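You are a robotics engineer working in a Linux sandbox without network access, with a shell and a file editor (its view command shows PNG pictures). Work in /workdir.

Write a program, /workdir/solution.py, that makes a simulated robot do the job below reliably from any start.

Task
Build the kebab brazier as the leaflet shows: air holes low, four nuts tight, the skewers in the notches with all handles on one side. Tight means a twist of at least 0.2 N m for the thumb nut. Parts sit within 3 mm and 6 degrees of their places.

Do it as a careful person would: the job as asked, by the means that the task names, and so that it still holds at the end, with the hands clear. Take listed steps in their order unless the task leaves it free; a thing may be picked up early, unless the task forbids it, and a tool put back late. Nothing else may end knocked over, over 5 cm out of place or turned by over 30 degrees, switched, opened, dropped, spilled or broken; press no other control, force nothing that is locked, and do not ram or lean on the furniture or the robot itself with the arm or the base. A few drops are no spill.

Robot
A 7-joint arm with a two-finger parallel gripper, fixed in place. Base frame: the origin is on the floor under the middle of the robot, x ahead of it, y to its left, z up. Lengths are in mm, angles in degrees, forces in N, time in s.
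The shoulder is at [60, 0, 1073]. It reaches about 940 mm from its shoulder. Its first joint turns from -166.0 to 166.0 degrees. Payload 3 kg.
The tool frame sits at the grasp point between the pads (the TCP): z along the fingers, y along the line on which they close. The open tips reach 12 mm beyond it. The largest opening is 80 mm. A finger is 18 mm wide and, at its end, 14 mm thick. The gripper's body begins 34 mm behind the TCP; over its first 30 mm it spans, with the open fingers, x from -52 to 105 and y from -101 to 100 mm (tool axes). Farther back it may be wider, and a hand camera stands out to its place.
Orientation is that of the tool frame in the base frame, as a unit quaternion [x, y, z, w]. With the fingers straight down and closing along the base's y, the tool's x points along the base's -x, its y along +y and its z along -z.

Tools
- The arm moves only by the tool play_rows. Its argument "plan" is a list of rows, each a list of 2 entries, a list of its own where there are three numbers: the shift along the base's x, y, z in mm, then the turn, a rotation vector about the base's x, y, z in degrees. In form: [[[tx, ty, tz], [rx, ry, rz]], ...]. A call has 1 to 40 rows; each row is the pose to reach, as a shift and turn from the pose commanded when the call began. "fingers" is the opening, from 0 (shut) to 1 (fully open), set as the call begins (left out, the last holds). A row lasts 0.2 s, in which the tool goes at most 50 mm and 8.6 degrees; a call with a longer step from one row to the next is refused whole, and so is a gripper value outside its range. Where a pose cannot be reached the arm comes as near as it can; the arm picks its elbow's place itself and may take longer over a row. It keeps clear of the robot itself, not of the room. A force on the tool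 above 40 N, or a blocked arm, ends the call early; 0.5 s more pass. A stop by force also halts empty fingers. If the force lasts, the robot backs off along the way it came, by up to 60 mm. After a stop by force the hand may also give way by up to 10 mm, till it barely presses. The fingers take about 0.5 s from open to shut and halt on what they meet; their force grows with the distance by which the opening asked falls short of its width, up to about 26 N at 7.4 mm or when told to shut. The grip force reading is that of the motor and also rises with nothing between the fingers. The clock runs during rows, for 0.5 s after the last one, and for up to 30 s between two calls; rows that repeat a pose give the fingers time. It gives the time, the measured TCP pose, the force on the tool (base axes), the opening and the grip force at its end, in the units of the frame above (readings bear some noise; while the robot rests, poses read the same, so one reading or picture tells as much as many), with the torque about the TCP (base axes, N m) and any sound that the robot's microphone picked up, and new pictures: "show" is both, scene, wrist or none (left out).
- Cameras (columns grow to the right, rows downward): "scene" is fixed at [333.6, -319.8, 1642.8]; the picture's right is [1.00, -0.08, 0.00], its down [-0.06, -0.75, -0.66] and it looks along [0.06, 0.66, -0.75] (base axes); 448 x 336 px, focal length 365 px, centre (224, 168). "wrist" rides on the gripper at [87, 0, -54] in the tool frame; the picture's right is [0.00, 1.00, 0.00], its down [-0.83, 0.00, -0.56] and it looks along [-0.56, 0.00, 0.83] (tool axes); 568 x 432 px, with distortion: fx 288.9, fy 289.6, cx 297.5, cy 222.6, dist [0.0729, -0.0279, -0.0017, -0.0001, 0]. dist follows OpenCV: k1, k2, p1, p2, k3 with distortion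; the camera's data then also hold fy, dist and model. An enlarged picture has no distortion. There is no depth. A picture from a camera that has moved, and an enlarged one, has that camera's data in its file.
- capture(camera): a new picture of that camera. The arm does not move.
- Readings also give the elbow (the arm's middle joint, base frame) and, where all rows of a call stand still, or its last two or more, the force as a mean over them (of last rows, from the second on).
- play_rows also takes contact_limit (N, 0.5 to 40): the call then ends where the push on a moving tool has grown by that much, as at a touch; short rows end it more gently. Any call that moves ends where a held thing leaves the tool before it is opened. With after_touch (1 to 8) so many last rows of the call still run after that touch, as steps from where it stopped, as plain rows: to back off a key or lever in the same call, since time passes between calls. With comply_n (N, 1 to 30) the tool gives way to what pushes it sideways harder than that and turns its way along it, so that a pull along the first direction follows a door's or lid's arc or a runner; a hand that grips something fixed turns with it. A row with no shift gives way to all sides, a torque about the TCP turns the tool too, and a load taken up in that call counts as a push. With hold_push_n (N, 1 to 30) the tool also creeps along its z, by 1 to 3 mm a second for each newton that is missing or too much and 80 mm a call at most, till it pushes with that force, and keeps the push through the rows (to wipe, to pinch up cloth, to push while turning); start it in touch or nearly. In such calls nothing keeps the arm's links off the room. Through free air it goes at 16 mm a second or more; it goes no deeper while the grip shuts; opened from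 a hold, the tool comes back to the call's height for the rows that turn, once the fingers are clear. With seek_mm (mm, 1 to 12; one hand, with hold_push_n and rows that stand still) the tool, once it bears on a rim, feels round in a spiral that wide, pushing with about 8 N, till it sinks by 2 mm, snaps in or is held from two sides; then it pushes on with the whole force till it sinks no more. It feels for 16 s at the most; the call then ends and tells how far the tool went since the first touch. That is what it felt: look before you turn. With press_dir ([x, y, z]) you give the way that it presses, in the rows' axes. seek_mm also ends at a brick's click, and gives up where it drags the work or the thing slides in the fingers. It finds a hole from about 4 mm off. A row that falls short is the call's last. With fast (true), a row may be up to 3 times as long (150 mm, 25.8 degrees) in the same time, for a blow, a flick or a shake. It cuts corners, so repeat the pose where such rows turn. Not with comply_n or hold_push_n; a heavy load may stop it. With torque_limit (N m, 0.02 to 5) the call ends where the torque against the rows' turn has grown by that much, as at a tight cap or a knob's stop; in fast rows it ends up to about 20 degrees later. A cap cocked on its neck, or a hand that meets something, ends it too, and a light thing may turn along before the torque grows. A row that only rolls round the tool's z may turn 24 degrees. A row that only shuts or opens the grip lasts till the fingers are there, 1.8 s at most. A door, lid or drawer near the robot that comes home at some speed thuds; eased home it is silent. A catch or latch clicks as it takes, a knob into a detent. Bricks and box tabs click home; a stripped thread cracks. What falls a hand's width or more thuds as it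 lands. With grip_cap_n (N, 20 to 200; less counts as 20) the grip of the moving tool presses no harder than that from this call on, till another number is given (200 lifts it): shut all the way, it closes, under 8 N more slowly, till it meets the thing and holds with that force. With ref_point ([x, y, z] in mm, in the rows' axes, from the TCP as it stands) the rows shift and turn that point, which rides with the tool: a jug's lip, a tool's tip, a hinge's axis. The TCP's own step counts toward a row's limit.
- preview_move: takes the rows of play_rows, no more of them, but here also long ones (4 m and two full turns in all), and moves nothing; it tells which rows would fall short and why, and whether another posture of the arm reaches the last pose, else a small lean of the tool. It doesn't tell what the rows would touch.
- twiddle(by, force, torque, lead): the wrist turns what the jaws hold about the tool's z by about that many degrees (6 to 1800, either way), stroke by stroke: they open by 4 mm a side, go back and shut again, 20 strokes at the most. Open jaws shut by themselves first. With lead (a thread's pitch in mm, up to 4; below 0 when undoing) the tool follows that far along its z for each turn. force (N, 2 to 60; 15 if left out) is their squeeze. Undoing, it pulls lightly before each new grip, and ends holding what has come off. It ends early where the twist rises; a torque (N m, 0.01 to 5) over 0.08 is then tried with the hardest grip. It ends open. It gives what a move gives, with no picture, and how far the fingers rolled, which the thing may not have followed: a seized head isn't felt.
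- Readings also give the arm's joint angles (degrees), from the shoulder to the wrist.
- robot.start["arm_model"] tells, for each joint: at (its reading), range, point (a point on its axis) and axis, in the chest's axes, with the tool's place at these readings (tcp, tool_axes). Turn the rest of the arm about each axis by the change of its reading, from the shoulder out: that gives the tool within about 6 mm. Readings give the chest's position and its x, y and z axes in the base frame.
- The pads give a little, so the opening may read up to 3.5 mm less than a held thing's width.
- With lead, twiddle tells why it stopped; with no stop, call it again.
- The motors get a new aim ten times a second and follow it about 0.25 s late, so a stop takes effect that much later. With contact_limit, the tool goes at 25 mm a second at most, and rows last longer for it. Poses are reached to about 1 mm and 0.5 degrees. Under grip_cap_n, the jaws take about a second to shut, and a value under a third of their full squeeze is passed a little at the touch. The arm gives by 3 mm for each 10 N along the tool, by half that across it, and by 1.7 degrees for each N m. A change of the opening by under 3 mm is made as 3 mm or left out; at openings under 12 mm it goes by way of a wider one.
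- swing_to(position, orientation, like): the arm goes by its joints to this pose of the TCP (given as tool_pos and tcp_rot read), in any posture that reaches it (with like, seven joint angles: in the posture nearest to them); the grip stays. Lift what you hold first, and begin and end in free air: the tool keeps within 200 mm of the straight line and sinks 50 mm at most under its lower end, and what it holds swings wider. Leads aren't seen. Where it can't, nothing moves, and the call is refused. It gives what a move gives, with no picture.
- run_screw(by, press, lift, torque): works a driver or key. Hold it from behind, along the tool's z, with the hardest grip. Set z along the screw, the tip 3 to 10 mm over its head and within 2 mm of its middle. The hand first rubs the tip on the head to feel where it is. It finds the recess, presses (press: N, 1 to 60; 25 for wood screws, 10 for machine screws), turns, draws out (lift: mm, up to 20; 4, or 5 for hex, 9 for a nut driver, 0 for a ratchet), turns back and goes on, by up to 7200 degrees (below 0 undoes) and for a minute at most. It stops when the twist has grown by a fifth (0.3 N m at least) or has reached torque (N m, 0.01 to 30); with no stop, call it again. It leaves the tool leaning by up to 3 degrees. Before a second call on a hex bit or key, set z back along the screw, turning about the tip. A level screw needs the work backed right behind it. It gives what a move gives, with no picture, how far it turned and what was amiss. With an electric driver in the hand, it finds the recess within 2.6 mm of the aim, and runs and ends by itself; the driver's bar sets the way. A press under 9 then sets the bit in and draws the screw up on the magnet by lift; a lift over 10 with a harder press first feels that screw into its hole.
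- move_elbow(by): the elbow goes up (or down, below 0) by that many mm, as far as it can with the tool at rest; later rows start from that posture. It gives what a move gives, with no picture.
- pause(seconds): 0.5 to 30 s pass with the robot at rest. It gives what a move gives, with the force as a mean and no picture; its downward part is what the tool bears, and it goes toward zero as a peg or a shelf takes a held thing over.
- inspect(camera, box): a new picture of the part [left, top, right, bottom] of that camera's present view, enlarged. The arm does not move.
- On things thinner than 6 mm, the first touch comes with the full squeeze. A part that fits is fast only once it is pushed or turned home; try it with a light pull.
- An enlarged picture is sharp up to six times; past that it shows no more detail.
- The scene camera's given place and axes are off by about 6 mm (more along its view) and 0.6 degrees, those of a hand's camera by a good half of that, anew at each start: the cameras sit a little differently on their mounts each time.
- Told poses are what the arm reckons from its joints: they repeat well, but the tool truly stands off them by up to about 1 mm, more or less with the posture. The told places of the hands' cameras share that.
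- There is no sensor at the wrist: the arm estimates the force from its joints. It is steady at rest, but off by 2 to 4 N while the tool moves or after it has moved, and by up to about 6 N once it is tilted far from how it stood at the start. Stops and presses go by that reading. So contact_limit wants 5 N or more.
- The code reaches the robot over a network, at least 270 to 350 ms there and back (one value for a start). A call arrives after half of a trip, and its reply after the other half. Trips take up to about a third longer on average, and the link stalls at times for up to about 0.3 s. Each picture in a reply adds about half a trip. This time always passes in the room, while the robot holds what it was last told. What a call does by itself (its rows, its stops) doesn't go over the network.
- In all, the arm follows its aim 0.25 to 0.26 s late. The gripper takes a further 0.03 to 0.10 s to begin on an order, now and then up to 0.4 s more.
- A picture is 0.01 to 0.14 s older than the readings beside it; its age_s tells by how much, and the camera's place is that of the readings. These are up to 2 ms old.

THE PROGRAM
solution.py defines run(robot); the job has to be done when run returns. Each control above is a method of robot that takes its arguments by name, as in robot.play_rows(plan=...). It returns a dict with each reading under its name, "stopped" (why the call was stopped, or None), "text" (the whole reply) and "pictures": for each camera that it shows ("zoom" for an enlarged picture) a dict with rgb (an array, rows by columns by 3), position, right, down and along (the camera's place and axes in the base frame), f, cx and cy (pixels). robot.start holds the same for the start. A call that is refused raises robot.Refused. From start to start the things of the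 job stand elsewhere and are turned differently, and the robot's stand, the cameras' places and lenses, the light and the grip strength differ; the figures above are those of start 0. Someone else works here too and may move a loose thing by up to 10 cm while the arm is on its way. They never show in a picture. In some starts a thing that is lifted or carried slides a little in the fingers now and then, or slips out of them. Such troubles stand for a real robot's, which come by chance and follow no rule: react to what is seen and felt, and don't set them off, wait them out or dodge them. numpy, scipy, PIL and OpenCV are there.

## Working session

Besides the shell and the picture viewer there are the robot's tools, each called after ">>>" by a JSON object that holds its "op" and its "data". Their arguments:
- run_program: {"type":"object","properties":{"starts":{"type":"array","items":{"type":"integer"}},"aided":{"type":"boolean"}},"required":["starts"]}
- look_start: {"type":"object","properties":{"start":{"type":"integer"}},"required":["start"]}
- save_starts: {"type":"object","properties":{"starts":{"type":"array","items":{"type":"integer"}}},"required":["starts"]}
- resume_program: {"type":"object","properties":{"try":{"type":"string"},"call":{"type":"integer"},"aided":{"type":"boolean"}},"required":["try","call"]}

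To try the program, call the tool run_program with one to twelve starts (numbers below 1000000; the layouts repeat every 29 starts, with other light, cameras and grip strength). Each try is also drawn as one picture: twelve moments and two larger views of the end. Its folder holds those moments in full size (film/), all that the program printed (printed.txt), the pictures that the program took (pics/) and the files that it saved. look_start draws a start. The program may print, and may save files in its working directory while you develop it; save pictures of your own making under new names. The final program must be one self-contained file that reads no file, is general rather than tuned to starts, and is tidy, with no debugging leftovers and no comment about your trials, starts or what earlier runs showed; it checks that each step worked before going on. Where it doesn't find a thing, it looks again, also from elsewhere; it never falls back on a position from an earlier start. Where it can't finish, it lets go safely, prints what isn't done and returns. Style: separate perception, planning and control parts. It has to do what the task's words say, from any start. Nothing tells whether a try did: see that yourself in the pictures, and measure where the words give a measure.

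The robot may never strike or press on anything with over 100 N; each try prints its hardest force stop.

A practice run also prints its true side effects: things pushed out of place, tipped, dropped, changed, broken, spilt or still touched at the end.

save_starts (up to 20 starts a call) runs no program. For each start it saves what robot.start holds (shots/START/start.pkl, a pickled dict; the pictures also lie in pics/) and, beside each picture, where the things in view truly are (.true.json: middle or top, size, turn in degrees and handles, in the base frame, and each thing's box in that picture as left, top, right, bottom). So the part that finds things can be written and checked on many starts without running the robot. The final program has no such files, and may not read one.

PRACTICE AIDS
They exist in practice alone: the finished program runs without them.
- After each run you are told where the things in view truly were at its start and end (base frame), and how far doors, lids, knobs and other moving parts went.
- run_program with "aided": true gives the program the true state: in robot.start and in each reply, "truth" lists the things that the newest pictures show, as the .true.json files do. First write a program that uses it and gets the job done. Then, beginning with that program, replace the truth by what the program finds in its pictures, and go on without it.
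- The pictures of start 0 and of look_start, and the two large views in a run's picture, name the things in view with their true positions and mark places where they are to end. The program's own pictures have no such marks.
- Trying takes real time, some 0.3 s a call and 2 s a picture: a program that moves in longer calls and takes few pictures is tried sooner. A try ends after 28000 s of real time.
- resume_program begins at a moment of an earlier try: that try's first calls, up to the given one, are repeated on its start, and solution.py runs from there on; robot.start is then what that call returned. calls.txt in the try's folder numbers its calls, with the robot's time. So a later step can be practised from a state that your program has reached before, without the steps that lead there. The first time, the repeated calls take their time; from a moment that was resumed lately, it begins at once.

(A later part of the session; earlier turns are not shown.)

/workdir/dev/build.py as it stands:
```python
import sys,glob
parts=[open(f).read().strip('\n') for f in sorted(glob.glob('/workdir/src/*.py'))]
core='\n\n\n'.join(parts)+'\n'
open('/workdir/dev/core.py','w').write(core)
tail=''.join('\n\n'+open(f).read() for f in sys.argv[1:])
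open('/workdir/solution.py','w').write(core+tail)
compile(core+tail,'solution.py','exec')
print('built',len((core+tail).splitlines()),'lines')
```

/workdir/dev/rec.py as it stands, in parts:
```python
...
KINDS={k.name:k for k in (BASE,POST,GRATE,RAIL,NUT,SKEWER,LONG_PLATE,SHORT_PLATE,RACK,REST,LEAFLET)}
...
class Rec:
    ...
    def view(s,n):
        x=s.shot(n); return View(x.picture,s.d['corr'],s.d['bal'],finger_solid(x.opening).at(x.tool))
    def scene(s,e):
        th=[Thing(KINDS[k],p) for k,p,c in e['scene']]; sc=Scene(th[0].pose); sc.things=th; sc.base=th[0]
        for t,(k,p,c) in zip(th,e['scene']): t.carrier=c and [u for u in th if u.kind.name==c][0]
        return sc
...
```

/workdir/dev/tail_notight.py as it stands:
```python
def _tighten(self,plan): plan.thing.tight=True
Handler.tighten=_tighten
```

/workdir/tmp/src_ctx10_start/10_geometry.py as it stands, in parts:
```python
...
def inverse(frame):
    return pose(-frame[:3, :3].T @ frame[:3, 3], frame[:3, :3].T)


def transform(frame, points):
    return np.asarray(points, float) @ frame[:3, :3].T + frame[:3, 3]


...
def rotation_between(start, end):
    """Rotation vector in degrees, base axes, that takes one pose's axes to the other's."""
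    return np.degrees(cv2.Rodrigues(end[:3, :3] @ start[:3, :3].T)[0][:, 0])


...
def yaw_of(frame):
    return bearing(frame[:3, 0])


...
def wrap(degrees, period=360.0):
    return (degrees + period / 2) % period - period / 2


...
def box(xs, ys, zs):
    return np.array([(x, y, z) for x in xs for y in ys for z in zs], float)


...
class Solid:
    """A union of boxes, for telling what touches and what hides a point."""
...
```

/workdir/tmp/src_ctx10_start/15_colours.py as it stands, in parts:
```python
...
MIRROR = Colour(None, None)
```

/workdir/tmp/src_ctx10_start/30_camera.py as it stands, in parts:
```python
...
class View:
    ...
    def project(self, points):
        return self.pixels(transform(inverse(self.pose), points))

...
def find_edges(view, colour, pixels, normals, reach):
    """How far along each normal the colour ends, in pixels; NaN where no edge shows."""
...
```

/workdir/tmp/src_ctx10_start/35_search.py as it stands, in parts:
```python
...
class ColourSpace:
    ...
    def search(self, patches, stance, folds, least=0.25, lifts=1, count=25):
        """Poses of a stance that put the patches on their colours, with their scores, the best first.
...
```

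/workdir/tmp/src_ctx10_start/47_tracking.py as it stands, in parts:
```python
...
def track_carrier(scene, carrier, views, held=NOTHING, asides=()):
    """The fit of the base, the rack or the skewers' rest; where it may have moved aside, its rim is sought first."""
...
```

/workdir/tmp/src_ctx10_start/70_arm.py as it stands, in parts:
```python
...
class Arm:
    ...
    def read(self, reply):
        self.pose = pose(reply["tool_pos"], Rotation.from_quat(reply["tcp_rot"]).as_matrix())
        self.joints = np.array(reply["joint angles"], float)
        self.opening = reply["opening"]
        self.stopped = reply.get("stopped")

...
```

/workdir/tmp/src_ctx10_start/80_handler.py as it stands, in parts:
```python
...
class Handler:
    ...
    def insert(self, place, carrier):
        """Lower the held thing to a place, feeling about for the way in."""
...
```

```bash
cd /workdir && sed -n '/PLAN.*seat post/,$p' runs/040_start76/out.txt | cut -c1-150 | awk '/PLAN.*post/{n++} n>=3' | head -100
```

```text
 271 PLAN #123 seat post [ 119. -195.    0.] -> [115. -55.  18.] w22 x0 p13 r0>p13 r0 t0 cost 5 open 42.0 35.0
 278   see #126 post 40/47 [ 0.2  0.1  0.  -1.3] ERR [-0.2  0.7 -0.9] yaw -0.7 tilt 0/0
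 280   see #128 post 72/77 [-0.5  0.   0.   0.2] ERR [-0.5  0.3 -0.9] yaw -0.5 tilt 0/0
 286   grasped 21.8
 293   base #136 90/132 [ 1.1  1.6 -0.1]
 295   held #138 199/235 [ 0.   0.1 -0.2  0.3 -0.   0.1] ERR [-0.2  0.1 -1. ] yaw 0.0 tilt 0/0
 300   lower 6 gap 80.9 F [1.2 0.9 0.8] o 21.8 stopped in row 5: the force on
 311   feel [-3.6, -2.2, -79.9] 
 315   inspect ERR [ -0.2  -0.  -91.9] yaw -0.1 tilt 0/0
 315   see #144 post 67/87 [ 1.1  3.4  0.  -0.5] ERR [-0.4  0.3 -0.9] yaw -0.6 tilt 0/0
 315 PLAN #144 seat post [-259.  136.    0.] -> [-115.   55.   18.] w22 x0 p38 r0>p38 r0 t0 cost 23 open 42.0 35.0
 320   see #147 post 31/36 [ 0.8  0.4  0.  -0.4] ERR [-0.2  0.2 -0.9] yaw -0.3 tilt 0/0
 322   see #149 post 56/62 [ 0.  -0.3  0.   0.2] ERR [-0.1 -0.1 -0.9] yaw -0.1 tilt 0/0
 328   grasped 21.8
 346   base #158 60/81 [-0.2 -1.  -0. ]
 348   held #160 233/260 [ 0.1  0.1  0.  -0.2 -0.1  0.1] ERR [ 0.6 -0.3 -0.9] yaw -0.5 tilt 0/0
 353   lower 6 gap 81.5 F [-1.8 -1.   2.1] o 21.8 stopped in row 5: the force on
 364   feel [-3.0, -1.4, -79.9] 
 368   inspect ERR [  0.5  -0.  -91.9] yaw -0.1 tilt 0/0
 368   see #166 post 40/87 [-2.9 -0.   0.  -0.2] ERR [ 0.4 -0.1 -0.9] yaw -0.3 tilt 0/0
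 368 PLAN #166 seat long plate [-323.   31.    5.] -> [  0. -55.  18.] w3 x27 p0 r0>p0 r0 t0 cost 0 open 23.0 16.0
 378   rack #169 414/486 [0.1 0.6 0. ]
 378   see #169 long plate 260/276 [ 1.2 -0.  -0.2  0.1] ERR [ 0.4 -1.5 -0.9] yaw 0.4 tilt 0/0
 381   rack #171 541/587 [0.5 0.6 0. ]
 381   see #171 long plate 327/360 [-1.3 -0.  -0.   0. ] ERR [-0.6 -0.6 -0.9] yaw 0.4 tilt 0/0
 387   grasped 2.3
 396   base #179 77/152 [-1.3 -0.8 -0.1]
 396   see #179 post 41/85 [1.1 3.9 0.  0.9] ERR [-0.7  0.  -0.9] yaw 0.8 tilt 0/0
 396   see #179 post 16/22 [-3.9  0.1  0.  -0.2] ERR [ 0.6  0.2 -0.9] yaw -0.3 tilt 0/0
 398   held #181 252/252 [ 0.   0.1  0.3  0.1 -0.  -0. ] ERR [-0.1 -0.4 -0.8] yaw -0.4 tilt 0/0
 403   lower 6 gap 6.3 F [ 0.3 -1.8 -1.3] o 2.3 stopped in row 7: the force on
 403   held #184 247/247 [ 0.1  0.1  0.2 -0.1  0.6  0. ] ERR [-0.4 -0.9 -1. ] yaw -0.4 tilt 1/1
 407   lower 6 gap 61.0 F [ 1.3 -0.2  0. ] o 2.3 stopped in row 3: the force on
 408   lower 11 gap 60.6 F [ 1.7 -1.1 -0.9] o 2.3 stopped in row 4: the force on
 411   held #189 244/244 [-0.2 -0.  -0.2  0.1  0.1 -0. ] ERR [ 0.1  0.1 -1. ] yaw -0.4 tilt 0/0
 417   lower 6 gap 4.1 F [-0.4  1.   1.1] o 2.3 stopped in row 7: the force on
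 417   held #192 246/246 [-0.1 -0.2 -0.2  0.1 -0.1  0.1] ERR [-0.8 -0.4 -0.6] yaw -0.4 tilt 0/0
 420   lower 6 gap 59.3 F [-0.8  1.4 -0.8] o 2.3 stopped in row 3: the force on
 422   lower 11 gap 58.2 F [1.3 0.  0.1] o 2.3 stopped in row 4: the force on
 424   held #197 249/249 [-0.   0.2  0.1 -0.1  2.9 -0.1] ERR [ 0.   0.2 -1.2] yaw -0.5 tilt 3/3
 430   lower 6 gap 5.7 F [-0.1 -1.   0.1] o 2.3 stopped in row 7: the force on
 430   held #200 226/227 [ 0.1  0.1  0.1 -0.   1.9 -0. ] ERR [-0.1 -0.5 -1. ] yaw 0.4 tilt 2/2
 433   lower 6 gap 59.7 F [ 0.6 -2.  -0.7] o 2.3 stopped in row 3: the force on
 436   lower 11 gap 44.6 F [-0.7 -0.3 -1.4] o 2.3 stopped in row 5: the force on
 438   held #205 223/312 [ 3.6 -0.8 -0.5  0.4  4.5  0.5] ERR [-0.4  1.   2.5] yaw -0.9 tilt 4/15
 444   lower 6 gap -1.9 F [ 3.9 -2.7  0. ] o 2.3 
 444   held #208 194/194 [-4.   0.   0.8 -0.2 10.5  0.1] ERR [ 0.8  0.6 -0.7] yaw -0.5 tilt 10/10
 449   held #211 251/259 [ 0.2  0.5  0.5 -0.1  0.4 -0.3] ERR [-0.1  0.4 -0.9] yaw -0.0 tilt 0/0
 454   lower 6 gap 3.0 F [ 0.5 -1.1 -0.6] o 2.3 stopped in row 7: the force on
 454   held #214 255/258 [-0.1 -0.1 -0.2  0.  -0.2  0. ] ERR [ 0.2  0.5 -1.4] yaw -0.6 tilt 1/1
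 457   lower 6 gap 57.7 F [ 0.4  0.6 -1.6] o 2.3 stopped in row 3: the force on
 459   lower 11 gap 57.5 F [1.4 1.1 1.5] o 2.3 stopped in row 4: the force on
 461   held #219 252/258 [ 0.3  0.3  0.6 -0.1  0.4 -0.1] ERR [-0.3  0.1 -2.1] yaw -0.5 tilt 1/0
 467   lower 6 gap 4.4 F [ 1.7 -0.4 -0.7] o 2.3 stopped in row 7: the force on
 467   held #222 195/200 [-0.4 -0.  -0.7  0.1  2.3 -0. ] ERR [ 0.4 -0.4 -1. ] yaw -0.5 tilt 3/3
 469   lower 6 gap 56.9 F [-0.8  0.2 -0.5] o 2.3 stopped in row 3: the force on
 472   lower 11 gap 38.5 F [-0.3 -0.5  1.4] o 2.3 stopped in row 6: the force on
 480   rack #229 292/369 [0.1 0.3 0. ]
 483   held #231 208/208 [ 2.2  0.   3.9  0.1 16.4 -0. ] ERR [ 1.2 -1.1 -5.9] yaw 0.3 tilt 16/15
 492   lower 6 gap -3.6 F [-0.2  0.1 -0.9] o 2.3 
 494 SETBACK #234 the long plate does not go in [array([-0., -0., 50.]), array([-323.,   31.,   35.])]
 516 REVIEW #248 base
 516   base #248 468/592 [-0.6 -3.8  0.2]
 516   rack #248 354/475 [0.6 0.3 0.1]
 516   skewer rest #248 189/247 [ 7.6 -0.  -0. ]
 516   chk grate 496/796 [ 0.1 -0.   0.  -0.8] ERR [-0.5 -0.1 -1.4] yaw -0.5 tilt 0/0
 516   chk rail 26/31 [-1.2  0.   0.  -0.5] ERR [ 0.7 -0.8 -0.9] yaw -0.9 tilt 0/0
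 516   chk long plate 0/0 [0. 0. 0. 0.] ERR [ 0.1 -1.  -0.9] yaw 0.5 tilt 1/0
 516   chk short plate 134/148 [ 0.1 -0.1  0.3  0.1] ERR [-0.4 -0.2 -0.9] yaw -0.1 tilt 1/0
 516   chk nut 93/128 [-0.4  0.   0.   0. ] 
 516   chk skewer 283/327 [-0.3  0.2  0.   0. ] ERR [ 0.4  0.2 -0.4] yaw 0.1 tilt 0/0
 516   chk long plate 0/0 [0. 0. 0. 0.] ERR [ 0.2  0.1 -0.9] yaw 0.6 tilt 0/0
 516   seek grate 523/793
 516   chk grate 481/790 [-0.7 -0.7  0.  -1.6] ERR [ 0.5 -0.2 -1.4] yaw -1.3 tilt 0/0
 516   chk grate 34/3521 [-2.   0.6  0.   0.2] ERR [ 281.5 -159.1   16.6] yaw -0.7 tilt 0/0
 516   chk grate 482/790 [-0.   0.   0.   0.1] ERR [ 1.  -0.4 -1.4] yaw -1.2 tilt 0/0
 516   FOUND grate [-312.  -92.   26.] tilt 0 None ERR [-3.8 -5.6 -1.4] yaw 0.5 tilt 0/0
 553 REVIEW #260 long plate
 553   base #260 37/45 [ 0.4 -0.1 -0. ]
 553   rack #260 1839/2542 [-0.6 -0.3 -0.1]
 553   chk long plate 740/946 [-0.   0.3  0.2  0.1] ERR [-0.4 -0.8 -0.9] yaw 0.4 tilt 1/0
 553   chk short plate 350/420 [-0.   0.1  0.2  0.1] ERR [-0.  -1.1 -0.9] yaw 0.3 tilt 1/0
 553   chk short plate 400/422 [-0.1  0.1 -0.3 -0. ] ERR [-1.1  0.2 -0.9] yaw -0.3 tilt 1/0
 553   chk grate 2204/3094 [ 1.2 -1.7  0.  -0.3] ERR [-3.5 -3.5 -1.4] yaw 0.3 tilt 0/0
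 553   seek long plate 331/389
 553   chk long plate 881/924 [ 0.4  0.3  1.1 -0.1] ERR [ 0.3 -0.4 -0.9] yaw 0.4 tilt 1/0
 553   chk long plate 0/84 [0. 0. 0. 0.] ERR [ 163.7 -291.    12.1] yaw 1.1 tilt 0/0
 553   chk long plate 10/20 [ 0.  -6.3  0.   0.2] ERR [ 236.8 -217.5   12.1] yaw 1.3 tilt 0/0
 553   chk long plate 881/924 [1.2 0.3 0.6 0. ] ERR [ 0.1 -0.6 -0.9] yaw 0.4 tilt 1/0
 553   chk long plate 852/926 [ 0.3 -0.2 -0.   0. ] ERR [-1.4 -2.5  0.3] yaw 0.5 tilt 4/0
 553   FOUND long plate [-321.   35.   35.] tilt 0 rack ERR [-0.1 -0.7 -0.9] yaw 0.4 tilt 0/0
 553 PLAN #260 seat long plate [-321.   35.    5.] -> [  0. -55.  18.] w3 x27 p-6 r0>p-6 r0 t0 cost 2 open 18.0 16.0
 571   rack #263 386/472 [-0.   0.4  0. ]
 571   see #263 long plate 265/280 [-0.2  0.  -0.1  0.1] ERR [-0.1 -0.4 -0.9] yaw 0.4 tilt 0/0
 574   rack #265 395/486 [ 1.2  0.3 -0.1]
 574   see #265 long plate 305/356 [ 0.2 -0.   0.4  0. ] ERR [-0.2 -0.8 -0.9] yaw 0.5 tilt 1/0
 580   grasped 2.3
 589   base #273 135/135 [-0.6 -0.5 -0.1]
 589   see #273 post 23/25 [ 0.8 -0.1  0.  -1.7] ERR [ 0.8  0.7 -0.9] yaw -4.6 tilt 0/0
 589   see #273 post 34/50 [-0.   0.5  0.  -1.5] ERR [-0.2  0.5 -0.9] yaw -0.4 tilt 0/0
```

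```bash
cd /workdir && for r in runs/03[6789]_start* runs/040_start*; do awk -v r=$r '/PLAN/{pl=($4=="seat" && $6=="plate")} /lower 6/{low=1; prev=$0; next} pl&&low&&/held/{ s=$0; gsub(/[\[\]]/," ",s); split(s,a," "); sw=a[9]; if (sw>1.2||sw<-1.2) print r, substr(prev,1,28), $0} {low=0}' $r/out.txt; done | cut -c6-170 | head -70; cat tmp/h1.py
```

```text
039_start71  324   lower 6 gap -2.7 F [-  324   held #159 202/204 [-0.5 -1.1 -3.7  0.7 -2.9  0.8] ERR [0.2 2.1 4. ] yaw -0.8 tilt 3/0
039_start71  336   lower 6 gap 1.1 F [ 0  336   held #165 200/202 [-0.3  0.6 -1.8  0.2 -1.8 -0.5] ERR [1.1 1.3 1.8] yaw -1.3 tilt 3/1
039_start71  352   lower 6 gap 3.7 F [ 2  352   held #173 208/216 [-0.1  0.1 -3.5  0.1 -2.8 -0.1] ERR [0.5 1.5 3.9] yaw -0.8 tilt 3/1
039_start71  364   lower 6 gap -2.0 F [   364   held #179 192/209 [-0.4 -0.3 -5.1  1.  -4.1  0.1] ERR [-0.8  2.   6.5] yaw -0.2 tilt 4/1
039_start77  507   lower 6 gap -2.3 F [   507   held #246 195/196 [-0.2  0.1 -2.2  0.3 -2.6 -0.2] ERR [-0.   0.3  2.7] yaw 0.5 tilt 2/0
039_start77  519   lower 6 gap -2.4 F [   519   held #252 192/192 [-0.2  0.2 -2.2  0.2 -2.6 -0.2] ERR [0.9 0.6 2.5] yaw 0.2 tilt 3/0
039_start77  529   lower 6 gap 4.9 F [ 1  529   held #258 202/202 [-0.1  0.1 -1.5 -0.  -1.6 -0.1] ERR [0.  0.  1.1] yaw 0.1 tilt 1/0
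040_start67  305   lower 6 gap -2.5 F [-  305   held #160 216/216 [-0.   0.4 -1.2 -0.  -1.9 -0.2] ERR [0.1 0.7 1.4] yaw 0.2 tilt 2/1
040_start71  357   lower 6 gap -3.1 F [-  357   held #187 194/200 [-0.7 -0.9 -4.5  0.8 -3.7  0.7] ERR [-0.4  1.9  6.5] yaw -0.6 tilt 4/0
040_start71  367   lower 6 gap -2.6 F [   367   held #193 195/200 [-0.7 -0.8 -4.4  0.8 -3.6  0.6] ERR [-0.   2.5  6.8] yaw -0.5 tilt 3/1
040_start71  376   lower 6 gap 3.9 F [-0  376   held #199 207/210 [-0.2  0.3 -2.3  0.2 -2.  -0.3] ERR [1.1 2.3 2.3] yaw -1.8 tilt 2/0
040_start71  389   lower 6 gap -3.1 F [-  389   held #207 195/200 [-0.3 -0.4 -3.9  0.9 -3.2  0.2] ERR [-0.5  0.9  4.6] yaw -0.2 tilt 3/0
040_start71  399   lower 6 gap -3.3 F [-  399   held #213 193/204 [-0.3 -0.2 -4.6  0.8 -3.7  0.2] ERR [-0.6  1.9  5.3] yaw -0.1 tilt 4/0
040_start71  409   lower 6 gap 2.4 F [-2  409   held #219 192/201 [-0.2 -0.3 -4.6  0.9 -3.8  0.2] ERR [-0.7  1.3  6. ] yaw 0.1 tilt 4/0
040_start71  442   lower 6 gap 19.2 F [-  446   held #236 233/236 [ 0.1  0.   0.8 -0.1  2.7  0. ] ERR [ 1.4 -1.6  8.4] yaw 0.2 tilt 5/4
040_start71  465   lower 6 gap 25.2 F [-  468   held #246 233/235 [-0.3 -0.5  1.8  0.1  1.4  0.2] ERR [ 1.1 -2.7  8.8] yaw 0.2 tilt 2/2
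040_start71  497   lower 6 gap 22.7 F [-  500   held #261 52/270 [ 0.8 -0.6  5.8 -0.3 -1.8 -0.4] ERR [ 1.1 -1.9  4.4] yaw 0.8 tilt 0/2
040_start76  430   lower 6 gap 5.7 F [-0  430   held #200 226/227 [ 0.1  0.1  0.1 -0.   1.9 -0. ] ERR [-0.1 -0.5 -1. ] yaw 0.4 tilt 2/2
040_start76  444   lower 6 gap -1.9 F [   444   held #208 194/194 [-4.   0.   0.8 -0.2 10.5  0.1] ERR [ 0.8  0.6 -0.7] yaw -0.5 tilt 10/10
040_start76  467   lower 6 gap 4.4 F [ 1  467   held #222 195/200 [-0.4 -0.  -0.7  0.1  2.3 -0. ] ERR [ 0.4 -0.4 -1. ] yaw -0.5 tilt 3/3
040_start77  379   lower 6 gap -2.2 F [   379   held #201 197/197 [-0.1  0.2 -2.8  0.3 -3.2 -0.3] ERR [1.1 0.7 3.2] yaw 0.5 tilt 3/0
040_start77  388   lower 6 gap -2.4 F [   388   held #207 189/189 [-0.1 -0.8 -1.5  0.5 -1.7  1. ] ERR [ 0.5 -0.4  1.7] yaw -0.9 tilt 2/0
040_start88  255   lower 6 gap -2.1 F [-  255   held #137 202/206 [-0.2  0.  -3.6 -1.1 -2.7  0. ] ERR [-2.5  1.   3.8] yaw 0.0 tilt 3/0
040_start88  265   lower 6 gap 4.0 F [-0  265   held #143 228/228 [ 0.2 -0.1  3.5  1.   3.8 -0.1] ERR [-1.6  1.  -0.6] yaw 0.0 tilt 4/4
040_start88  274   lower 6 gap 4.2 F [-0  274   held #149 158/209 [-1.4  0.5  5.6  0.3  4.3 -0.2] ERR [-3.4  2.7 -0.7] yaw -0.3 tilt 4/7
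040_start88  297   lower 6 gap 6.4 F [-0  297   held #163 175/215 [ 1.   0.6  2.4  0.6  4.6 -0.9] ERR [-6.6  3.2 12.1] yaw 0.5 tilt 5/12
040_start88  306   lower 6 gap 3.6 F [-1  306   held #169 186/213 [ 0.1 -0.   0.4  0.1  1.7 -0. ] ERR [-4.6 -1.   2.3] yaw 2.1 tilt 1/3
040_start89  400   lower 6 gap -2.4 F [   400   held #206 191/192 [ 3.4 -0.4 -7.1 -0.2 -2.5 -0. ] ERR [2.1 1.2 6. ] yaw -0.5 tilt 2/0
040_start89  410   lower 6 gap -2.1 F [   410   held #212 189/190 [-0.1 -0.1 -1.3 -0.1 -1.4  0.1] ERR [1.7 1.4 7.5] yaw -0.3 tilt 2/2
import sys; sys.path.insert(0,'/workdir/dev')
from rec import *
ims=[]
for a in sys.argv[1:]:
    run,ns=a.split(':'); R=Rec(run)
    for n in map(int,ns.split(',')):
        e=[e for e in R.events if e['n']==n and e['what']=='held'][0]; v=R.view(n); k=KINDS[e['kind']]; s=800/v.size[0]; im=show(v,s)
        draw(im,v,k.details,e['guess'],s,(0,255,0)); draw(im,v,k.details,e['fit'][0],s,(0,0,255)); cv2.putText(im,run[-2:]+' %d'%n,(5,20),0,.7,(0,255,255),2); ims.append(im)
grid(ims,2)
```

```bash
cd /workdir && cat dev/off.py | head -40; cat > tmp/e1.py <<'EOF'
import sys,re,glob,os; sys.path.insert(0,'/workdir/dev')
from rec import *
def corner(view,kind,frame,tool):
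    end=np.sign(frame[:3,0]@tool[:3,0])*kind.size[0]/2
    pts=transform(frame,box([end],(-0.6,-0.3,0,0.3,0.6),[60])); px=view.project(pts)
    step=view.project(pts+tool[:3,0])-px; n=np.linalg.norm(step,axis=1)
    return find_edges(view,MIRROR,px,step/n[:,None],2.5*n.mean())/n
for run in sys.argv[1:]:
    if not os.path.exists(f'/workdir/runs/{run}/rec.pkl'): continue
    L=open(f'/workdir/runs/{run}/out.txt').read().split('\n'); R=None; pl=False; last=None
    for i,l in enumerate(L):
        if 'PLAN' in l: pl='seat' in l and 'plate' in l
        if ' rack #' in l and last and pl: pass
        m=re.search(r'held #(\d+)',l)
        if m:
            n=int(m.group(1))
            if pl and 'lower 6' in L[i-1] and int(l[:4])-int(L[i-1][:4])<=1:
                R=R or Rec(run)
                e=[e for e in R.events if e['n']==n and e['what']=='held'][0]; k=KINDS[e['kind']]
                tool=R.shots[n]['tool']; t0=R.shots[last[0]]['tool']; inh=inverse(tool)@e['guess']
                a=corner(R.view(last[0]),k,t0@inh,t0); b=corner(R.view(n),k,e['guess'],tool)
                sw=rotation_between(inh,inverse(tool)@e['fit'][0])[1]
                print(run[:3],run[9:],n,k.name[0],L[i-1][15:24],'a',a,'b',b,'sw %.1f'%sw,l.split('tilt')[-1],flush=True)
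            last=(n,l)
EOF
python3 dev/build.py dev/tail_log.py dev/tail_notight.py; python3 tmp/e1.py $(ls runs | grep "^03[6789]\|^040") | cut -c1-130 > tmp/e1.txt; wc -l tmp/e1.txt; awk '{n=split($NF,t,"/"); if (t[2]>=1 || $(NF-1)>1.2 || $(NF-1)<-1.2) print}' tmp/e1.txt | head -70
```

```text
import sys,pickle,json,time; sys.path.insert(0,'/workdir/dev')
from core import *
np.set_printoptions(suppress=True,precision=2,linewidth=220)
def load(run):
    d=pickle.load(open(f'/workdir/runs/{run}/log.pkl','rb'))
    if isinstance(d,list): return {l['name']:l for l in d},None
    return {l['name']:l for l in d['L']},d['start']
HE2=pickle.load(open('/workdir/tmp/HE2.pkl','rb'))
def show(v,sc=1,gain=150): return cv2.resize(np.clip(v.rgb[...,::-1]*gain,0,255).astype(np.uint8),None,fx=sc,fy=sc,interpolation=cv2.INTER_CUBIC).copy()
def draw(img,v,features,frame,sc=1,col=(0,255,0),others=NOTHING):
    for f in features:
        _,px,_=outline(v,f.shape,frame,others,3/sc)
        for p in (px+.5)*sc-.5: cv2.circle(img,tuple(int(round(c*16)) for c in p),6,col,-1,cv2.LINE_AA,4)
    return img
def grid(ims,cols,out='/workdir/tmp/a.png'):
    h=max(i.shape[0] for i in ims);w=max(i.shape[1] for i in ims); M=np.zeros(((len(ims)+cols-1)//cols*h,cols*w,3),np.uint8)
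    for k,i in enumerate(ims): M[k//cols*h:k//cols*h+i.shape[0],k%cols*w:k%cols*w+i.shape[1]]=i
    cv2.imwrite(out,M)
NAMES={'post':'corner post','rail':'notched rail','grate':'coal grate','skewer':'short skewer','long plate':'long plate','short plate':'short plate'}
def terr(kind,frame,truth):
    c=transform(frame,kind.middle); T=[t for t in truth if t['name']==NAMES.get(kind.name)]
    if not T: return None
    t=min(T,key=lambda t:np.linalg.norm(c-t['centre']))
    return np.r_[c-t['centre'],wrap(yaw_of(frame)-t['yaw']-(90 if kind is SKEWER else 0),360/max(kind.folds,1))]
def mkshot(l): return Shot(dict(l['pic'],position=transform(l['tool'],(87,0,-54.4))),l['tool'],l['opening'])
def survey(s):
    import os
    D,st=load(f'008_start{s}')
    names=[n for n in D if n[:2]=='sv' and 'z' not in n or n[:3]=='cal']
    shots=[mkshot(D[n]) for n in names]
    c=work_centre(st['pictures']['scene']); c[2]=750
    bal=table_balance([x.picture for x in shots[:5]],c)
    pads=pad_view(shots,bal); first=inverse(pads.told)@pads.pose
    vs=[View(x.picture,first,bal,finger_solid(x.opening).at(x.tool)) for x in shots]
    b=level_pose(*HE2[s][2][:2],740,HE2[s][2][3])
    corr,B=calibrate(vs,pads,shots[0],b)
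    return vs,corr,bal,B,st
def crop(im,v,p,r,sc=1):
    u=((v.project(p)+.5)*sc).astype(int); r=int(r*sc); im=cv2.copyMakeBorder(im,r,r,r,r,0); u=np.clip(u,0,np.array(im.shape[1::-1])-2*r); return im[u[1]:u[1]+2*r,u[0]:u[0]+2*r]
def replay(run):
built 2647 lines
118 tmp/e1.txt
039 70 221 s gap -2.6  a [0.08 0.08 0.08 0.08 0.08] b [0.04 0.04 0.04 0.04 0.04] sw -0.4  1/1
039 71 159 l gap -2.7  a [0.04 0.04 0.05 0.03 0.05] b [0.03 0.03 0.03 0.04 0.04] sw -2.9  3/0
039 71 165 l gap 1.1 F a [0.07 0.04 0.06 0.04 0.03] b [0.27 0.26 0.27 0.24 0.24] sw -1.8  3/1
039 71 173 l gap 3.7 F a [0.05 0.05 0.03 0.02 0.03] b [0.21 0.2  0.21 0.2  0.19] sw -2.8  3/1
039 71 179 l gap -2.0  a [0.03 0.03 0.04 0.05 0.05] b [0.05 0.05 0.05 0.03 0.04] sw -4.1  4/1
039 71 185 l gap 2.4 F a [0.04 0.03 0.04 0.03 0.04] b [0.11 0.12 0.11 0.11 0.12] sw -0.0  0/1
039 77 201 l gap -2.5  a [1.47 1.23 1.   1.37 0.98] b [1.68 1.19 0.96 0.72 0.47] sw 1.1  1/1
039 77 223 l gap -2.4  a [1.32 1.11 0.89 0.69 0.85] b [1.4  0.98 0.78 0.74 0.75] sw -1.0  1/3
039 77 246 s gap -2.3  a [0.07 0.08 0.08 0.08 0.09] b [0.08 0.07 0.08 0.07 0.07] sw -2.6  2/0
039 77 252 s gap -2.4  a [0.08 0.07 0.08 0.07 0.08] b [0.02 0.04 0.04 0.03 0.04] sw -2.6  3/0
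039 77 258 s gap 4.9 F a [0.05 0.08 0.09 0.07 0.09] b [0.02 0.03 0.03 0.01 0.02] sw -1.6  1/0
040 67 160 l gap -2.5  a [0.02 0.03 0.01 0.02 0.02] b [0.38 0.38 0.38 0.38 0.38] sw -1.9  2/1
040 67 182 s gap 8.7 F a [0.09 0.07 0.08 0.06 0.09] b [0.06 0.08 0.06 0.05 0.06] sw 0.7  1/1
040 67 205 s gap -2.9  a [0.07 0.07 0.08 0.08 0.08] b [ 0.02  0.01 -0.    0.01  0.02] sw -0.2  0/1
040 71 187 l gap -3.1  a [0.02 0.03 0.03 0.06 0.06] b [-0.03 -0.03 -0.01 -0.02 -0.01] sw -3.7  4/0
040 71 193 l gap -2.6  a [0.04 0.04 0.05 0.05 0.04] b [-0.05 -0.04 -0.05 -0.03 -0.04] sw -3.6  3/1
040 71 199 l gap 3.9 F a [0.05 0.05 0.04 0.04 0.03] b [0.31 0.33 0.3  0.31 0.31] sw -2.0  2/0
040 71 207 l gap -3.1  a [0.03 0.02 0.03 0.03 0.03] b [0.02 0.02 0.03 0.03 0.03] sw -3.2  3/0
040 71 213 l gap -3.3  a [0.03 0.03 0.03 0.04 0.04] b [0.01 0.02 0.01 0.01 0.01] sw -3.7  4/0
040 71 219 l gap 2.4 F a [0.01 0.04 0.03 0.03 0.03] b [0.14 0.12 0.13 0.13 0.13] sw -3.8  4/0
040 76 184 l gap 6.3 F a [0.02 0.02 0.01 0.01 0.01] b [-0.04 -0.04 -0.04 -0.05 -0.05] sw 0.6  1/1
040 76 200 l gap 5.7 F a [0.02 0.03 0.02 0.02 0.02] b [-0.77 -0.76 -0.76 -0.77 -0.77] sw 1.9  2/2
040 76 208 l gap -1.9  a [nan nan nan nan nan] b [nan nan nan nan nan] sw 10.5  10/10
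040 76 214 l gap 3.0 F a [0.1 0.1 0.1 0.1 0.1] b [0.07 0.06 0.07 0.08 0.07] sw -0.2  1/1
040 76 222 l gap 4.4 F a [0.1  0.1  0.1  0.1  0.09] b [nan nan nan nan nan] sw 2.3  3/3
040 77 201 s gap -2.2  a [0.08 0.08 0.06 0.06 0.06] b [0.07 0.07 0.09 0.11 0.07] sw -3.2  3/0
040 77 207 s gap -2.4  a [0.07 0.06 0.07 0.07 0.08] b [0.06 0.07 0.06 0.05 0.05] sw -1.7  2/0
040 88 137 l gap -2.1  a [1.66 0.02 0.02 0.02 0.02] b [ 2.27 -0.   -0.01 -0.01 -0.01] sw -2.7  3/0
040 88 143 l gap 4.0 F a [2.24 0.01 0.01 0.01 0.01] b [ 1.6  -0.51 -0.52 -0.52 -0.52] sw 3.8  4/4
040 88 149 l gap 4.2 F a [1.85 0.02 0.02 0.01 0.01] b [ 2.12 -2.02 -2.02 -2.02 -2.04] sw 4.3  4/7
040 88 155 l gap 1.9 F a [0.02 0.02 0.02 0.02 0.01] b [-1.62 -1.64 -1.63 -1.62 -1.62] sw 0.9  1/8
040 88 163 l gap 6.4 F a [0.05 0.05 0.05 0.04 0.05] b [nan nan nan nan nan] sw 4.6  5/12
040 88 169 l gap 3.6 F a [-1.02 -1.02 -1.01 -1.   -1.  ] b [-1.45 -1.43 -1.43 -1.42 -1.42] sw 1.7  1/3
040 88 262 l gap -2.7  a [ 1.49 -0.   -0.    0.    0.  ] b [-0.02 -0.02 -0.02  0.91  1.54] sw 0.4  0/1
040 89 162 l gap 5.4 F a [0.44 0.64 0.85 0.95 0.95] b [0.31 0.39 0.47 0.54 0.53] sw -1.1  1/1
040 89 206 s gap -2.4  a [0.07 0.07 0.07 0.07 0.07] b [0.12 0.12 0.12 0.12 0.11] sw -2.5  2/0
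040 89 212 s gap -2.1  a [0.07 0.07 0.07 0.07 0.07] b [0.12 0.11 0.12 0.11 0.11] sw -1.4  2/2
```

```bash
cd /workdir && cat > tmp/e2.py <<'EOF'
import sys,re,glob
for f in sorted(glob.glob('/workdir/runs/03[3-9]_*/out.txt')+glob.glob('/workdir/runs/04*_*/out.txt')):
    cur=None
    for l in list(open(f))+['   0 PLAN']:
        if 'PLAN' in l or 'SETBACK' in l or ' rack #' in l and cur and len(cur)>1:
            if cur and len(cur)>3 : print(f.split('/')[-2][:3],f.split('/')[-2][9:],' '.join(cur)[:200])
            cur=[l.split()[4][0]] if 'seat' in l and 'plate' in l and 'PLAN' in l else None
        m=re.search(r'lower (\d+) gap (\S+)',l)
        if m and cur: cur.append(('U' if m.group(1)=='11' else '')+m.group(2)+('!' if 'stopped' in l else ''))
EOF
python3 tmp/e2.py
```

```text
037 34 s 4.5! 58.7! U0.8!
037 34 s 3.8! 58.2! U0.5
039 64 s 4.9! 11.0! U2.6!
039 71 l -2.7 1.1! 53.7! U46.6! 3.7! -2.0 2.4! -0.3
039 77 l -2.4 34.0! U-0.9
039 77 s -2.3 -2.4 4.9! -0.0
040 67 s 8.7! 62.9! U5.0!
040 67 s -2.9 25.5! U4.7!
040 71 l -3.1 -2.6 3.9! 56.0! U46.6! -3.1 -3.3 2.4!
040 73 s 3.6! 58.8! U0.7!
040 76 l 6.3! 61.0! U60.6! 4.1! 59.3! U58.2! 5.7! 59.7! U44.6! -1.9 3.0! 57.7! U57.5! 4.4! 56.9! U38.5!
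040 77 s -2.2 -2.4 0.5!
040 88 l -2.1 4.0! 4.2! 1.9! 52.3! U47.6! 6.4! 3.6! 57.8! U55.3!
040 89 s -2.4 -2.1 6.2!
```

```bash
cd /workdir && cat > tmp/e3.py <<'EOF'
import sys,re,glob,os; sys.path.insert(0,'/workdir/dev')
from rec import *
for run in sys.argv[1:]:
    if not os.path.exists(f'/workdir/runs/{run}/rec.pkl'): continue
    R=Rec(run); rv={r['shots'][-1] for r in R.d.get('reviews',[])}
    for e in R.events:
        if e['what']=='base' and e['kind']=='base' and e['n'] not in rv and len(e['held'][0]):
            T=[t for t in R.shots[e['n']]['truth'] or [] if 'base' in t['name']]
            if not T: continue
            sc=R.scene(e); v=R.view(e['n']); held=Solid(*e['held']); t=T[0]
            def err(p): return np.r_[(inverse(sc.base.pose)[:3,:3]@(p[:3,3]-t['centre']))[:2],wrap(yaw_of(p)-t['yaw'],180)]
            a=track_carrier(sc,sc.base,[v],held); b=track_carrier(sc,sc.base,[v],held,(0,)); c=track_carrier(sc,sc.base,[v],held,(0,5,-5))
            f=lambda x:' '.join('%5.1f'%y for y in x)
            print(run[:3],run[9:],e['n'],len([x for x in sc.things if x.carrier is sc.base]),'| guess',f(err(sc.base.pose)),*['| %3d/%3d %s'%(x.count,x.tried,f(err(x.pose))) for x in (a,b,c)],flush=True)
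EOF
cat dev/par2.sh; bash dev/par2.sh tmp/e3.py $(ls runs | grep "^03[79]\|^040") > tmp/e3.txt; wc -l tmp/e3.txt; awk '{g=sqrt($7*$7+$8*$8); if (g>2 || $9>0.7 || $9<-0.7) print}' tmp/e3.txt | head -60
```

```text
#!/bin/bash
# usage: par2.sh script args...  (splits the args over two cores)
export OMP_NUM_THREADS=1 OPENBLAS_NUM_THREADS=1; s=$1; shift; A=(); B=(); i=0
for x in "$@"; do if ((i++%2)); then B+=($x); else A+=($x); fi; done
python3 $s "${A[@]}" > /workdir/tmp/o1 2>&1 & python3 $s "${B[@]}" > /workdir/tmp/o2 2>&1; wait; cat /workdir/tmp/o1 /workdir/tmp/o2
0 tmp/e3.txt
```

```bash
cd /workdir && python3 - <<'EOF'
import sys; sys.path.insert(0,'/workdir/dev')
from rec import *
R=Rec('040_start76')
print({t['name'] for s in R.shots.values() for t in s['truth'] or []})
print([t for t in R.shots[179]['truth'] if 'tray' in t['name'] or 'base' in t['name'] or 'braz' in t['name']][:1])
print([ (e['n'],len(e['held'][0])) for e in R.events if e['what']=='base' and e['kind']=='base'][:10])
EOF
```

```text
{'notched rail', 'short plate', 'short skewer', 'corner post', 'long plate', 'coal grate'}
[]
[(81, 0), (94, 1), (115, 1), (136, 1), (158, 1), (179, 1), (248, 0), (260, 0), (273, 1), (295, 1)]
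```

```bash
cd /workdir && cat > tmp/e3.py <<'EOF'
import sys,re,glob,os; sys.path.insert(0,'/workdir/dev')
from rec import *
for run in sys.argv[1:]:
    if not os.path.exists(f'/workdir/runs/{run}/rec.pkl'): continue
    R=Rec(run); rv={r['shots'][-1] for r in R.d.get('reviews',[])}
    for e in R.events:
        if e['what']=='base' and e['kind']=='base' and e['n'] not in rv and len(e['held'][0]):
            T=np.array([t['centre'] for t in R.shots[e['n']]['truth'] or [] if t['name']=='corner post' and abs(t['centre'][2]-789)<1.5])
            if not len(T): continue
            sc=R.scene(e); v=R.view(e['n']); held=Solid(*e['held'])
            def err(p):
                l=transform(inverse(p),T)[:,:2]; return (np.sign(l)*(115,55)-l).mean(0)
            a=track_carrier(sc,sc.base,[v],held); b=track_carrier(sc,sc.base,[v],held,(0,)); c=track_carrier(sc,sc.base,[v],held,(0,5,-5))
            f=lambda x:' '.join('%5.1f'%y for y in x)
            print(run[:3],run[9:],e['n'],len([x for x in sc.things if x.carrier is sc.base]),'| guess',f(err(sc.base.pose)),*['| %3d %3d %s'%(x.count,x.tried,f(err(x.pose))) for x in (a,b,c)],flush=True)
EOF
bash dev/par2.sh tmp/e3.py $(ls runs | grep "^03[79]\|^040") > tmp/e3.txt; wc -l tmp/e3.txt; awk '{g=sqrt($7*$7+$8*$8); if (g>2.2) print}' tmp/e3.txt | head -50; awk '{for(k=0;k<3;k++){c=$(10+5*k);t=$(11+5*k);x=$(12+5*k);y=$(13+5*k); if(c>=40&&c>=0.6*t){n[k]++; e=sqrt(x*x+y*y); s[k]+=e; if(e>2)b[k]++}}} END{for(k=0;k<3;k++) print n[k],s[k]/n[k],b[k]}' tmp/e3.txt
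```

```text
463 tmp/e3.txt
039 62 270 2 | guess  -0.3   2.4 |  66  93  -0.8   3.5 |  66  93  -0.8   3.5 |  93  95  -1.0  -0.1
040 62 111 2 | guess  -0.4   2.3 | 151 152  -0.0   0.6 | 151 152  -0.0   0.6 | 151 152  -0.0   0.6
040 76 115 1 | guess  -0.6   2.7 |  72 153   0.2   1.8 | 131 158   3.0  -0.2 | 131 158   3.0  -0.2
040 76 136 2 | guess  -0.5   2.9 |  90 132   0.6   4.5 | 131 132   0.6   0.3 | 131 132   0.6   0.3
040 76 158 3 | guess   0.6   4.1 |  60  81   0.4   3.1 |  62  81   0.4   3.0 |  62  81   0.4   3.0
040 76 179 4 | guess   0.6   4.1 |  77 152  -0.7   3.4 | 152 152  -1.1  -0.4 | 152 152  -1.1  -0.4
040 89 114 3 | guess   0.7   3.2 | 117 117   0.4   0.7 | 117 117   0.4   0.7 | 117 117   0.4   0.7
040 89 370 12 | guess   1.5   1.7 |   0   0   1.5   1.7 |   0   0   1.5   1.7 |  44  46   1.5  -3.4
040 89 391 13 | guess   1.9   2.0 |  44  67   1.4   0.9 |  57  70   4.6  -0.1 |  57  70   4.6  -0.1
040 89 430 14 | guess   1.7   1.9 |  41  65   1.0   0.8 |  61  68   4.1  -0.0 |  61  68   4.1  -0.0
040 89 450 15 | guess   1.7   1.9 |  88  97   0.5   0.7 |  89  97   0.2   0.6 |  89  97   0.2   0.6
040 89 469 16 | guess   1.7   1.9 |  61  64   0.7   0.6 |  61  64   0.7   0.6 |  61  64   0.7   0.6
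040 89 488 17 | guess   1.7   1.9 |  46  51   1.0   0.5 |  46  51   1.0   0.5 |  46  51   1.0   0.5
040 89 507 18 | guess   1.7   1.9 |  35  39   0.8   0.6 |  35  39   0.8   0.6 |  35  39   0.8   0.6
040 89 528 19 | guess   1.7   1.9 |   0   0   1.7   1.9 |   0   0   1.7   1.9 |   0   0   1.7   1.9
039 73 96 2 | guess  -0.9   2.9 | 130 160  -0.3   3.1 | 130 160  -0.3   3.1 | 137 159  -3.8   3.2
039 73 117 3 | guess  -0.7   3.0 |  93 134   0.2   4.4 |  93 134   0.2   4.4 | 131 134  -3.4   0.1
039 73 150 4 | guess  -0.8   2.9 |  70 153  -0.7   3.6 | 144 152  -0.6  -0.2 | 144 152  -0.6  -0.2
039 73 172 5 | guess  -0.8   2.9 |  50  73  -1.3   0.9 |  50  73  -1.3   0.9 |  50  73  -1.3   0.9
039 75 73 1 | guess  -1.9   3.0 | 104 159  -0.7   3.4 | 105 159  -0.6   3.2 | 105 159  -0.6   3.2
039 75 94 2 | guess  -2.0   1.8 | 122 122  -0.3  -0.1 | 122 122  -0.3  -0.1 | 122 122  -0.3  -0.1
040 73 95 2 | guess  -1.6   3.5 | 125 161  -0.9   3.8 | 130 158  -4.4   3.7 | 131 158  -4.4   3.7
040 73 116 3 | guess  -1.2   3.2 |  96 135  -0.1   4.0 |  97 135  -0.1   4.0 | 134 136  -0.1  -0.2
040 88 72 1 | guess  -2.2   0.7 | 179 192  -2.7   0.3 | 179 192  -2.7   0.3 | 179 192  -2.7   0.3
245 0.907547 15
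281 1.37825 70
286 1.47256 77
```

```bash
cd /workdir && for r in 040_start76 040_start73 039_start73 039_start75 040_start62 040_start89; do echo == $r; awk '/PLAN.*long/{exit} /PLAN|base|feel|lower|see.*post/{print}' runs/$r/out.txt | awk '/inspect/{i=1} /see/{ if(prev ~ /lower|feel/) print; prev=$0; next} {print; prev=$0}' | cut -c1-100 | head -14; done; cat src/40_calibration.py
```

```text
== 040_start76
  58 PLAN #39 park skewer [185.  25.  24.] -> [-258. -197.    6.] w16 x-70 p21 r0>p23 r0 t1 cost 19 
 115   lower 6 gap 0.4 F [1.3 0.4 2.6] o 14.8 stopped in row 6: the force on
== 040_start73
  54 PLAN #39 seat post [ 30. 104.   0.] -> [-115.  -55.   18.] w22 x0 p17 r0>p17 r0 t0 cost 5 open 
  97   base #53 150/153 [-0.  -0.3 -0. ]
 106   lower 6 gap 0.0 F [ 0.9 -0.4  2. ] o 22.0 stopped in row 17: the force o
 110   see #60 post 70/92 [0.7 0.  0.  0.4] ERR [0.  0.7 0.1] yaw 0.4 tilt 0/0
 110 PLAN #60 seat post [  47. -123.    0.] -> [-115.   55.   18.] w22 x0 p13 r0>p13 r0 t0 cost 5 op
 130   base #73 101/133 [-0.4  2.5 -0.2]
 137   lower 6 gap 80.6 F [ 0.2  0.7 -0.3] o 22.0 stopped in row 5: the force on
 146   feel [-1.4, -2.6, -80.6] 
 150   see #81 post 60/90 [-3.1 -1.   0.   0. ] ERR [-0.1  0.5  0.1] yaw -0.1 tilt 0/0
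 150 PLAN #81 seat post [  7. 143.   0.] -> [115.  55.  18.] w22 x0 p21 r0>p21 r0 t0 cost 5 open 42.
 180   base #95 125/161 [0.7 0.6 0.2]
 186   lower 6 gap 80.7 F [ 0.2 -0.2 -0.2] o 22.0 stopped in row 5: the force on
 197   feel [-2.8, -2.1, -80.3] 
 201   see #103 post 64/92 [ 0.7  3.4  0.  -1.2] ERR [-0.3  0.6  0.1] yaw -1.2 tilt 0/0
== 039_start73
  56 PLAN #39 seat post [ 30. 103.   0.] -> [-115.  -55.   18.] w22 x0 p17 r0>p17 r0 t0 cost 5 open 
  81   base #52 152/154 [-0.1 -0.5 -0. ]
  96   lower 6 gap -0.4 F [ 0.5 -0.4  2.6] o 22.0 stopped in row 17: the force o
 100   see #59 post 68/94 [0.5 0.1 0.  0.4] ERR [-0.1  0.9  0.1] yaw 0.4 tilt 0/0
 100 PLAN #59 seat post [  47. -123.    0.] -> [-115.   55.   18.] w22 x0 p13 r0>p13 r0 t0 cost 5 op
 123   base #72 88/136 [-0.1  2.5 -0. ]
 132   lower 6 gap 79.9 F [-0.4 -0.9 -0.1] o 22.0 stopped in row 5: the force on
 140   feel [-1.9, -2.4, -79.2] 
 144   see #80 post 69/93 [-2.7 -0.4  0.   0.7] ERR [-0.2 -0.2  0.1] yaw 0.7 tilt 0/0
 144 PLAN #80 seat post [  8. 143.   0.] -> [115.  55.  18.] w22 x0 p21 r0>p21 r0 t0 cost 5 open 42.
 188   base #96 130/160 [0.5 0.5 0.1]
 197   lower 6 gap 80.7 F [0.5 0.4 0.4] o 22.0 stopped in row 5: the force on
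 208   feel [-2.7, -2.1, -80.5] 
 212   see #104 post 65/91 [ 0.7  3.7  0.  -0.7] ERR [-0.3  0.6  0.1] yaw -0.6 tilt 0/0
== 039_start75
  61 PLAN #39 seat post [ -11. -188.    0.] -> [115.  55.  18.] w22 x0 p-13 r0>p-13 r0 t0 cost 5 ope
 111   base #52 110/155 [-0.3 -0.5  0. ]
 120   lower 6 gap 35.4 F [-1.2  1.4 -2.2] o 21.7 stopped in row 10: the force o
 136   feel [-0.7, -2.9, 0.0]  it sank and bears again, or is held from two sides; 
 140   see #60 post 79/101 [ 2.1 -2.3  0.  -0.5] ERR [0.  0.2 0.4] yaw -0.5 tilt 0/0
 140 PLAN #60 seat post [-168. -144.    0.] -> [-115.   55.   18.] w22 x0 p-13 r0>p-13 r0 t0 cost 5 
 167   base #73 104/159 [ 0.9  1.1 -0.3]
 176   lower 6 gap 41.7 F [-1.7 -0.3 -2.4] o 21.7 stopped in row 10: the force o
 185   feel [-1.1, -1.8, 0.0]  it sank and bears again, or is held from two sides; 
 189   see #81 post 82/111 [-3.1 -0.5  0.   0.4] ERR [-0.8 -0.2  0.4] yaw 0.1 tilt 0/0
 189 PLAN #81 seat post [ 124. -247.    0.] -> [115. -55.  18.] w22 x0 p13 r0>p13 r0 t0 cost 5 open 
 212   base #94 122/122 [ 1.6 -2.  -0.1]
 223   lower 6 gap -0.7 F [-1.9 -0.1  2.1] o 21.7 stopped in row 17: the force o
 226   see #101 post 64/87 [ 0.3 -0.4  0.  -0.2] ERR [-0.9  0.1  0.4] yaw -0.3 tilt 0/0
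== 040_start62
  60 PLAN #39 park skewer [184.  42.  24.] -> [ 237. -146.    6.] w16 x-105 p-21 r0>p-19 r0 t1 cost 
 111   lower 6 gap -0.8 F [2.2 3.  0.3] o 14.8 stopped in row 6: the force on
 115 PLAN #57 seat post [ -44. -120.    0.] -> [115.  55.  18.] w22 x0 p13 r0>p13 r0 t0 cost 5 open 
 140   base #70 180/184 [ 0.6 -0.1 -0. ]
 150   lower 6 gap -0.7 F [-1.1  0.2  4.3] o 21.8 
 154   see #77 post 70/90 [ 0.4 -0.3  0.   0.3] ERR [-0.5 -0.4  0.5] yaw 0.2 tilt 0/0
 154 PLAN #77 seat post [-91. 123.   0.] -> [-115.   55.   18.] w22 x0 p-13 r0>p-13 r0 t0 cost 5 ope
 176   base #90 127/160 [-0.4  2.4 -0.1]
 182   lower 6 gap 78.0 F [-1.2  1.2  0.1] o 21.8 stopped in row 6: the force on
 195   feel None 
 199   see #98 post 83/118 [-1.2 -0.3  0.   0.1] ERR [1.  0.8 0.5] yaw 0.0 tilt 0/0
 199 PLAN #98 seat post [-149. -141.    0.] -> [-115.  -55.   18.] w22 x0 p13 r0>p13 r0 t0 cost 5 op
 221   base #111 151/152 [ 0.1 -1.7 -0.3]
 231   lower 6 gap -0.6 F [0.1 2.3 0.4] o 21.8 stopped in row 17: the force o
== 040_start89
  60 PLAN #39 seat post [ -26. -118.    0.] -> [115.  55.  18.] w22 x0 p-13 r0>p-13 r0 t0 cost 5 ope
 101   base #52 121/156 [-0.1 -1.5 -0.1]
 111   lower 6 gap -0.9 F [ 0.8 -1.4  3.8] o 21.8 
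 115   see #59 post 85/104 [1.1 0.3 0.  0.5] ERR [ 0.5 -1.2  0.3] yaw 0.4 tilt 0/0
 115 PLAN #59 seat post [  22. -129.    0.] -> [-115.   55.   18.] w22 x0 p13 r0>p13 r0 t0 cost 5 op
 138   base #72 191/197 [-0.9 -0.5 -0. ]
 147   lower 6 gap 33.7 F [ 3.1 -1.8 -1.6] o 21.8 stopped in row 10: the force o
 155   feel [-1.4, -1.5, 0.3]  it sank and bears again, or is held from two sides; 
 158   see #80 post 72/92 [ 2.4  0.8  0.  -0.3] ERR [ 0.2 -0.6  0.3] yaw -0.3 tilt 0/0
 158 PLAN #80 seat post [-139. -118.    0.] -> [-115.  -55.   18.] w22 x0 p13 r0>p13 r0 t0 cost 5 op
 185   base #93 149/149 [-0.3 -1.   0. ]
 195   lower 6 gap 7.0 F [ 2.8 -1.5 -1. ] o 21.8 stopped in row 15: the force o
 201   feel [-1.8, -3.5, 0.0]  it sank and bears again, or is held from two sides; 
 204   see #101 post 57/85 [3.9 0.7 0.  1.1] ERR [ 0.2 -0.3  0.3] yaw 1.1 tilt 0/0
# ----------------------------------------------------------------------------
# Perception: where the hand's camera truly sits
# ----------------------------------------------------------------------------

Shot = namedtuple("Shot", "picture tool opening")


def table_balance(pictures, centre):
    """Gains that make the table round a point neutral and about 1 bright."""
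    around = box(spaced(-250, 250, 8), spaced(-200, 200, 8), [0]) @ turn(z=bearing(centre) + 90)[:3, :3].T + centre
    colours = np.vstack([sample(view.rgb, view.project(around)) for view in map(View, pictures)])
    colours = colours[colours.min(1) > 0]
    brightness = colours.mean(1)
    return 1.1 / np.median(colours[brightness >= np.median(brightness)], axis=0)


def pad_view(shots, balance):
    """The pads on a light ground, merged from many pictures, with the camera shifted so that they fit."""
    picture, tool, opening = shots[0]
    merged = np.percentile([shot.picture["rgb"] for shot in shots], 85, axis=0).astype(np.float32)
    view = View(dict(picture, rgb=merged), balance=balance)
    brightness = view.rgb.mean(2)
    expected = [view.mask(Solid(frame, half).at(tool))
                for frame, half in zip(pad_solid(opening).frames, pad_solid(opening).halves)]
    seen = []
    for mask in expected:
        window = cv2.dilate(mask, np.ones((91, 91), np.uint8)) > 0
        dark = window & (brightness < np.percentile(brightness[window], (8, 40)).mean())
        _, labels, sizes, _ = cv2.connectedComponentsWithStats(dark.astype(np.uint8))
        if len(sizes) < 2:
            raise Setback("the pads do not show")
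        seen.append(labels == 1 + sizes[1:, cv2.CC_STAT_AREA].argmax())

    def midpoint(masks):
        rays = view.rays([np.argwhere(mask).mean(0)[::-1] for mask in masks])
        return rays.mean(0) * (opening + 9) / abs(rays[1, 0] - rays[0, 0])

    view.pose = view.told @ pose(midpoint(expected) - midpoint(seen))
    view.hand = Solid.of((both(10), both(opening / 2 + 2), (-5, 13))).at(tool)
    return view


def calibrate(views, pads, shot, base):
    """The correction of the camera's told pose and the base's pose, from the outlines of base and pads."""
    first = inverse(pads.told) @ pads.pose
    half = shot.opening / 2
    outer = [np.vstack([box([9], (half, half + 9.09), (-4.68, 10.04)), box([-9], (half, half + 8.1), [-4.68])])]
    pad_features = [Feature([piece * (1, side, 1) for piece in outer for side in (-1, 1)], BLACK)]
    spread = np.r_[[3, 3, 3, 0.5, 0.5, 0.5], [10, 10, 10, 5], [0.5, 0.5, 0.5, 0.06, 0.06, 0.06] * len(views)]

    def unpack(values):
        correction = first @ nudge(values[:6])
        cameras = [view.told @ nudge(own) @ correction for view, own in zip(views, values[10:].reshape(-1, 6))]
        frame = base @ level_pose(*values[6:10])
        return correction, cameras + [pads.told @ correction], [frame] * len(views) + [shot.tool]

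    def errors(values):
        return np.concatenate([edge_errors(view, inverse(camera) @ frame, edges)
                               for view, edges, camera, frame in zip(everything, matches, *unpack(values)[1:])])

    everything = views + [pads]
    values = np.zeros(len(spread))
    for reach in (10, 6, 3, 2.5):
        matches = []
        for view, camera, frame in zip(everything, *unpack(values)[1:]):
            view.pose = camera
            matches.append(match_outline(view, pad_features if view is pads else BASE.features, frame, reach)[0])
        values = robust_solve(errors, values, spread, max(0.55 * reach, 0.8))
    correction, cameras, frames = unpack(values)
    for view, camera in zip(everything, cameras):
        view.pose = camera
    if np.median(np.abs(errors(values))) > 0.6:
        raise Setback("the pictures of the base do not agree")
    return correction, frames[0]
```

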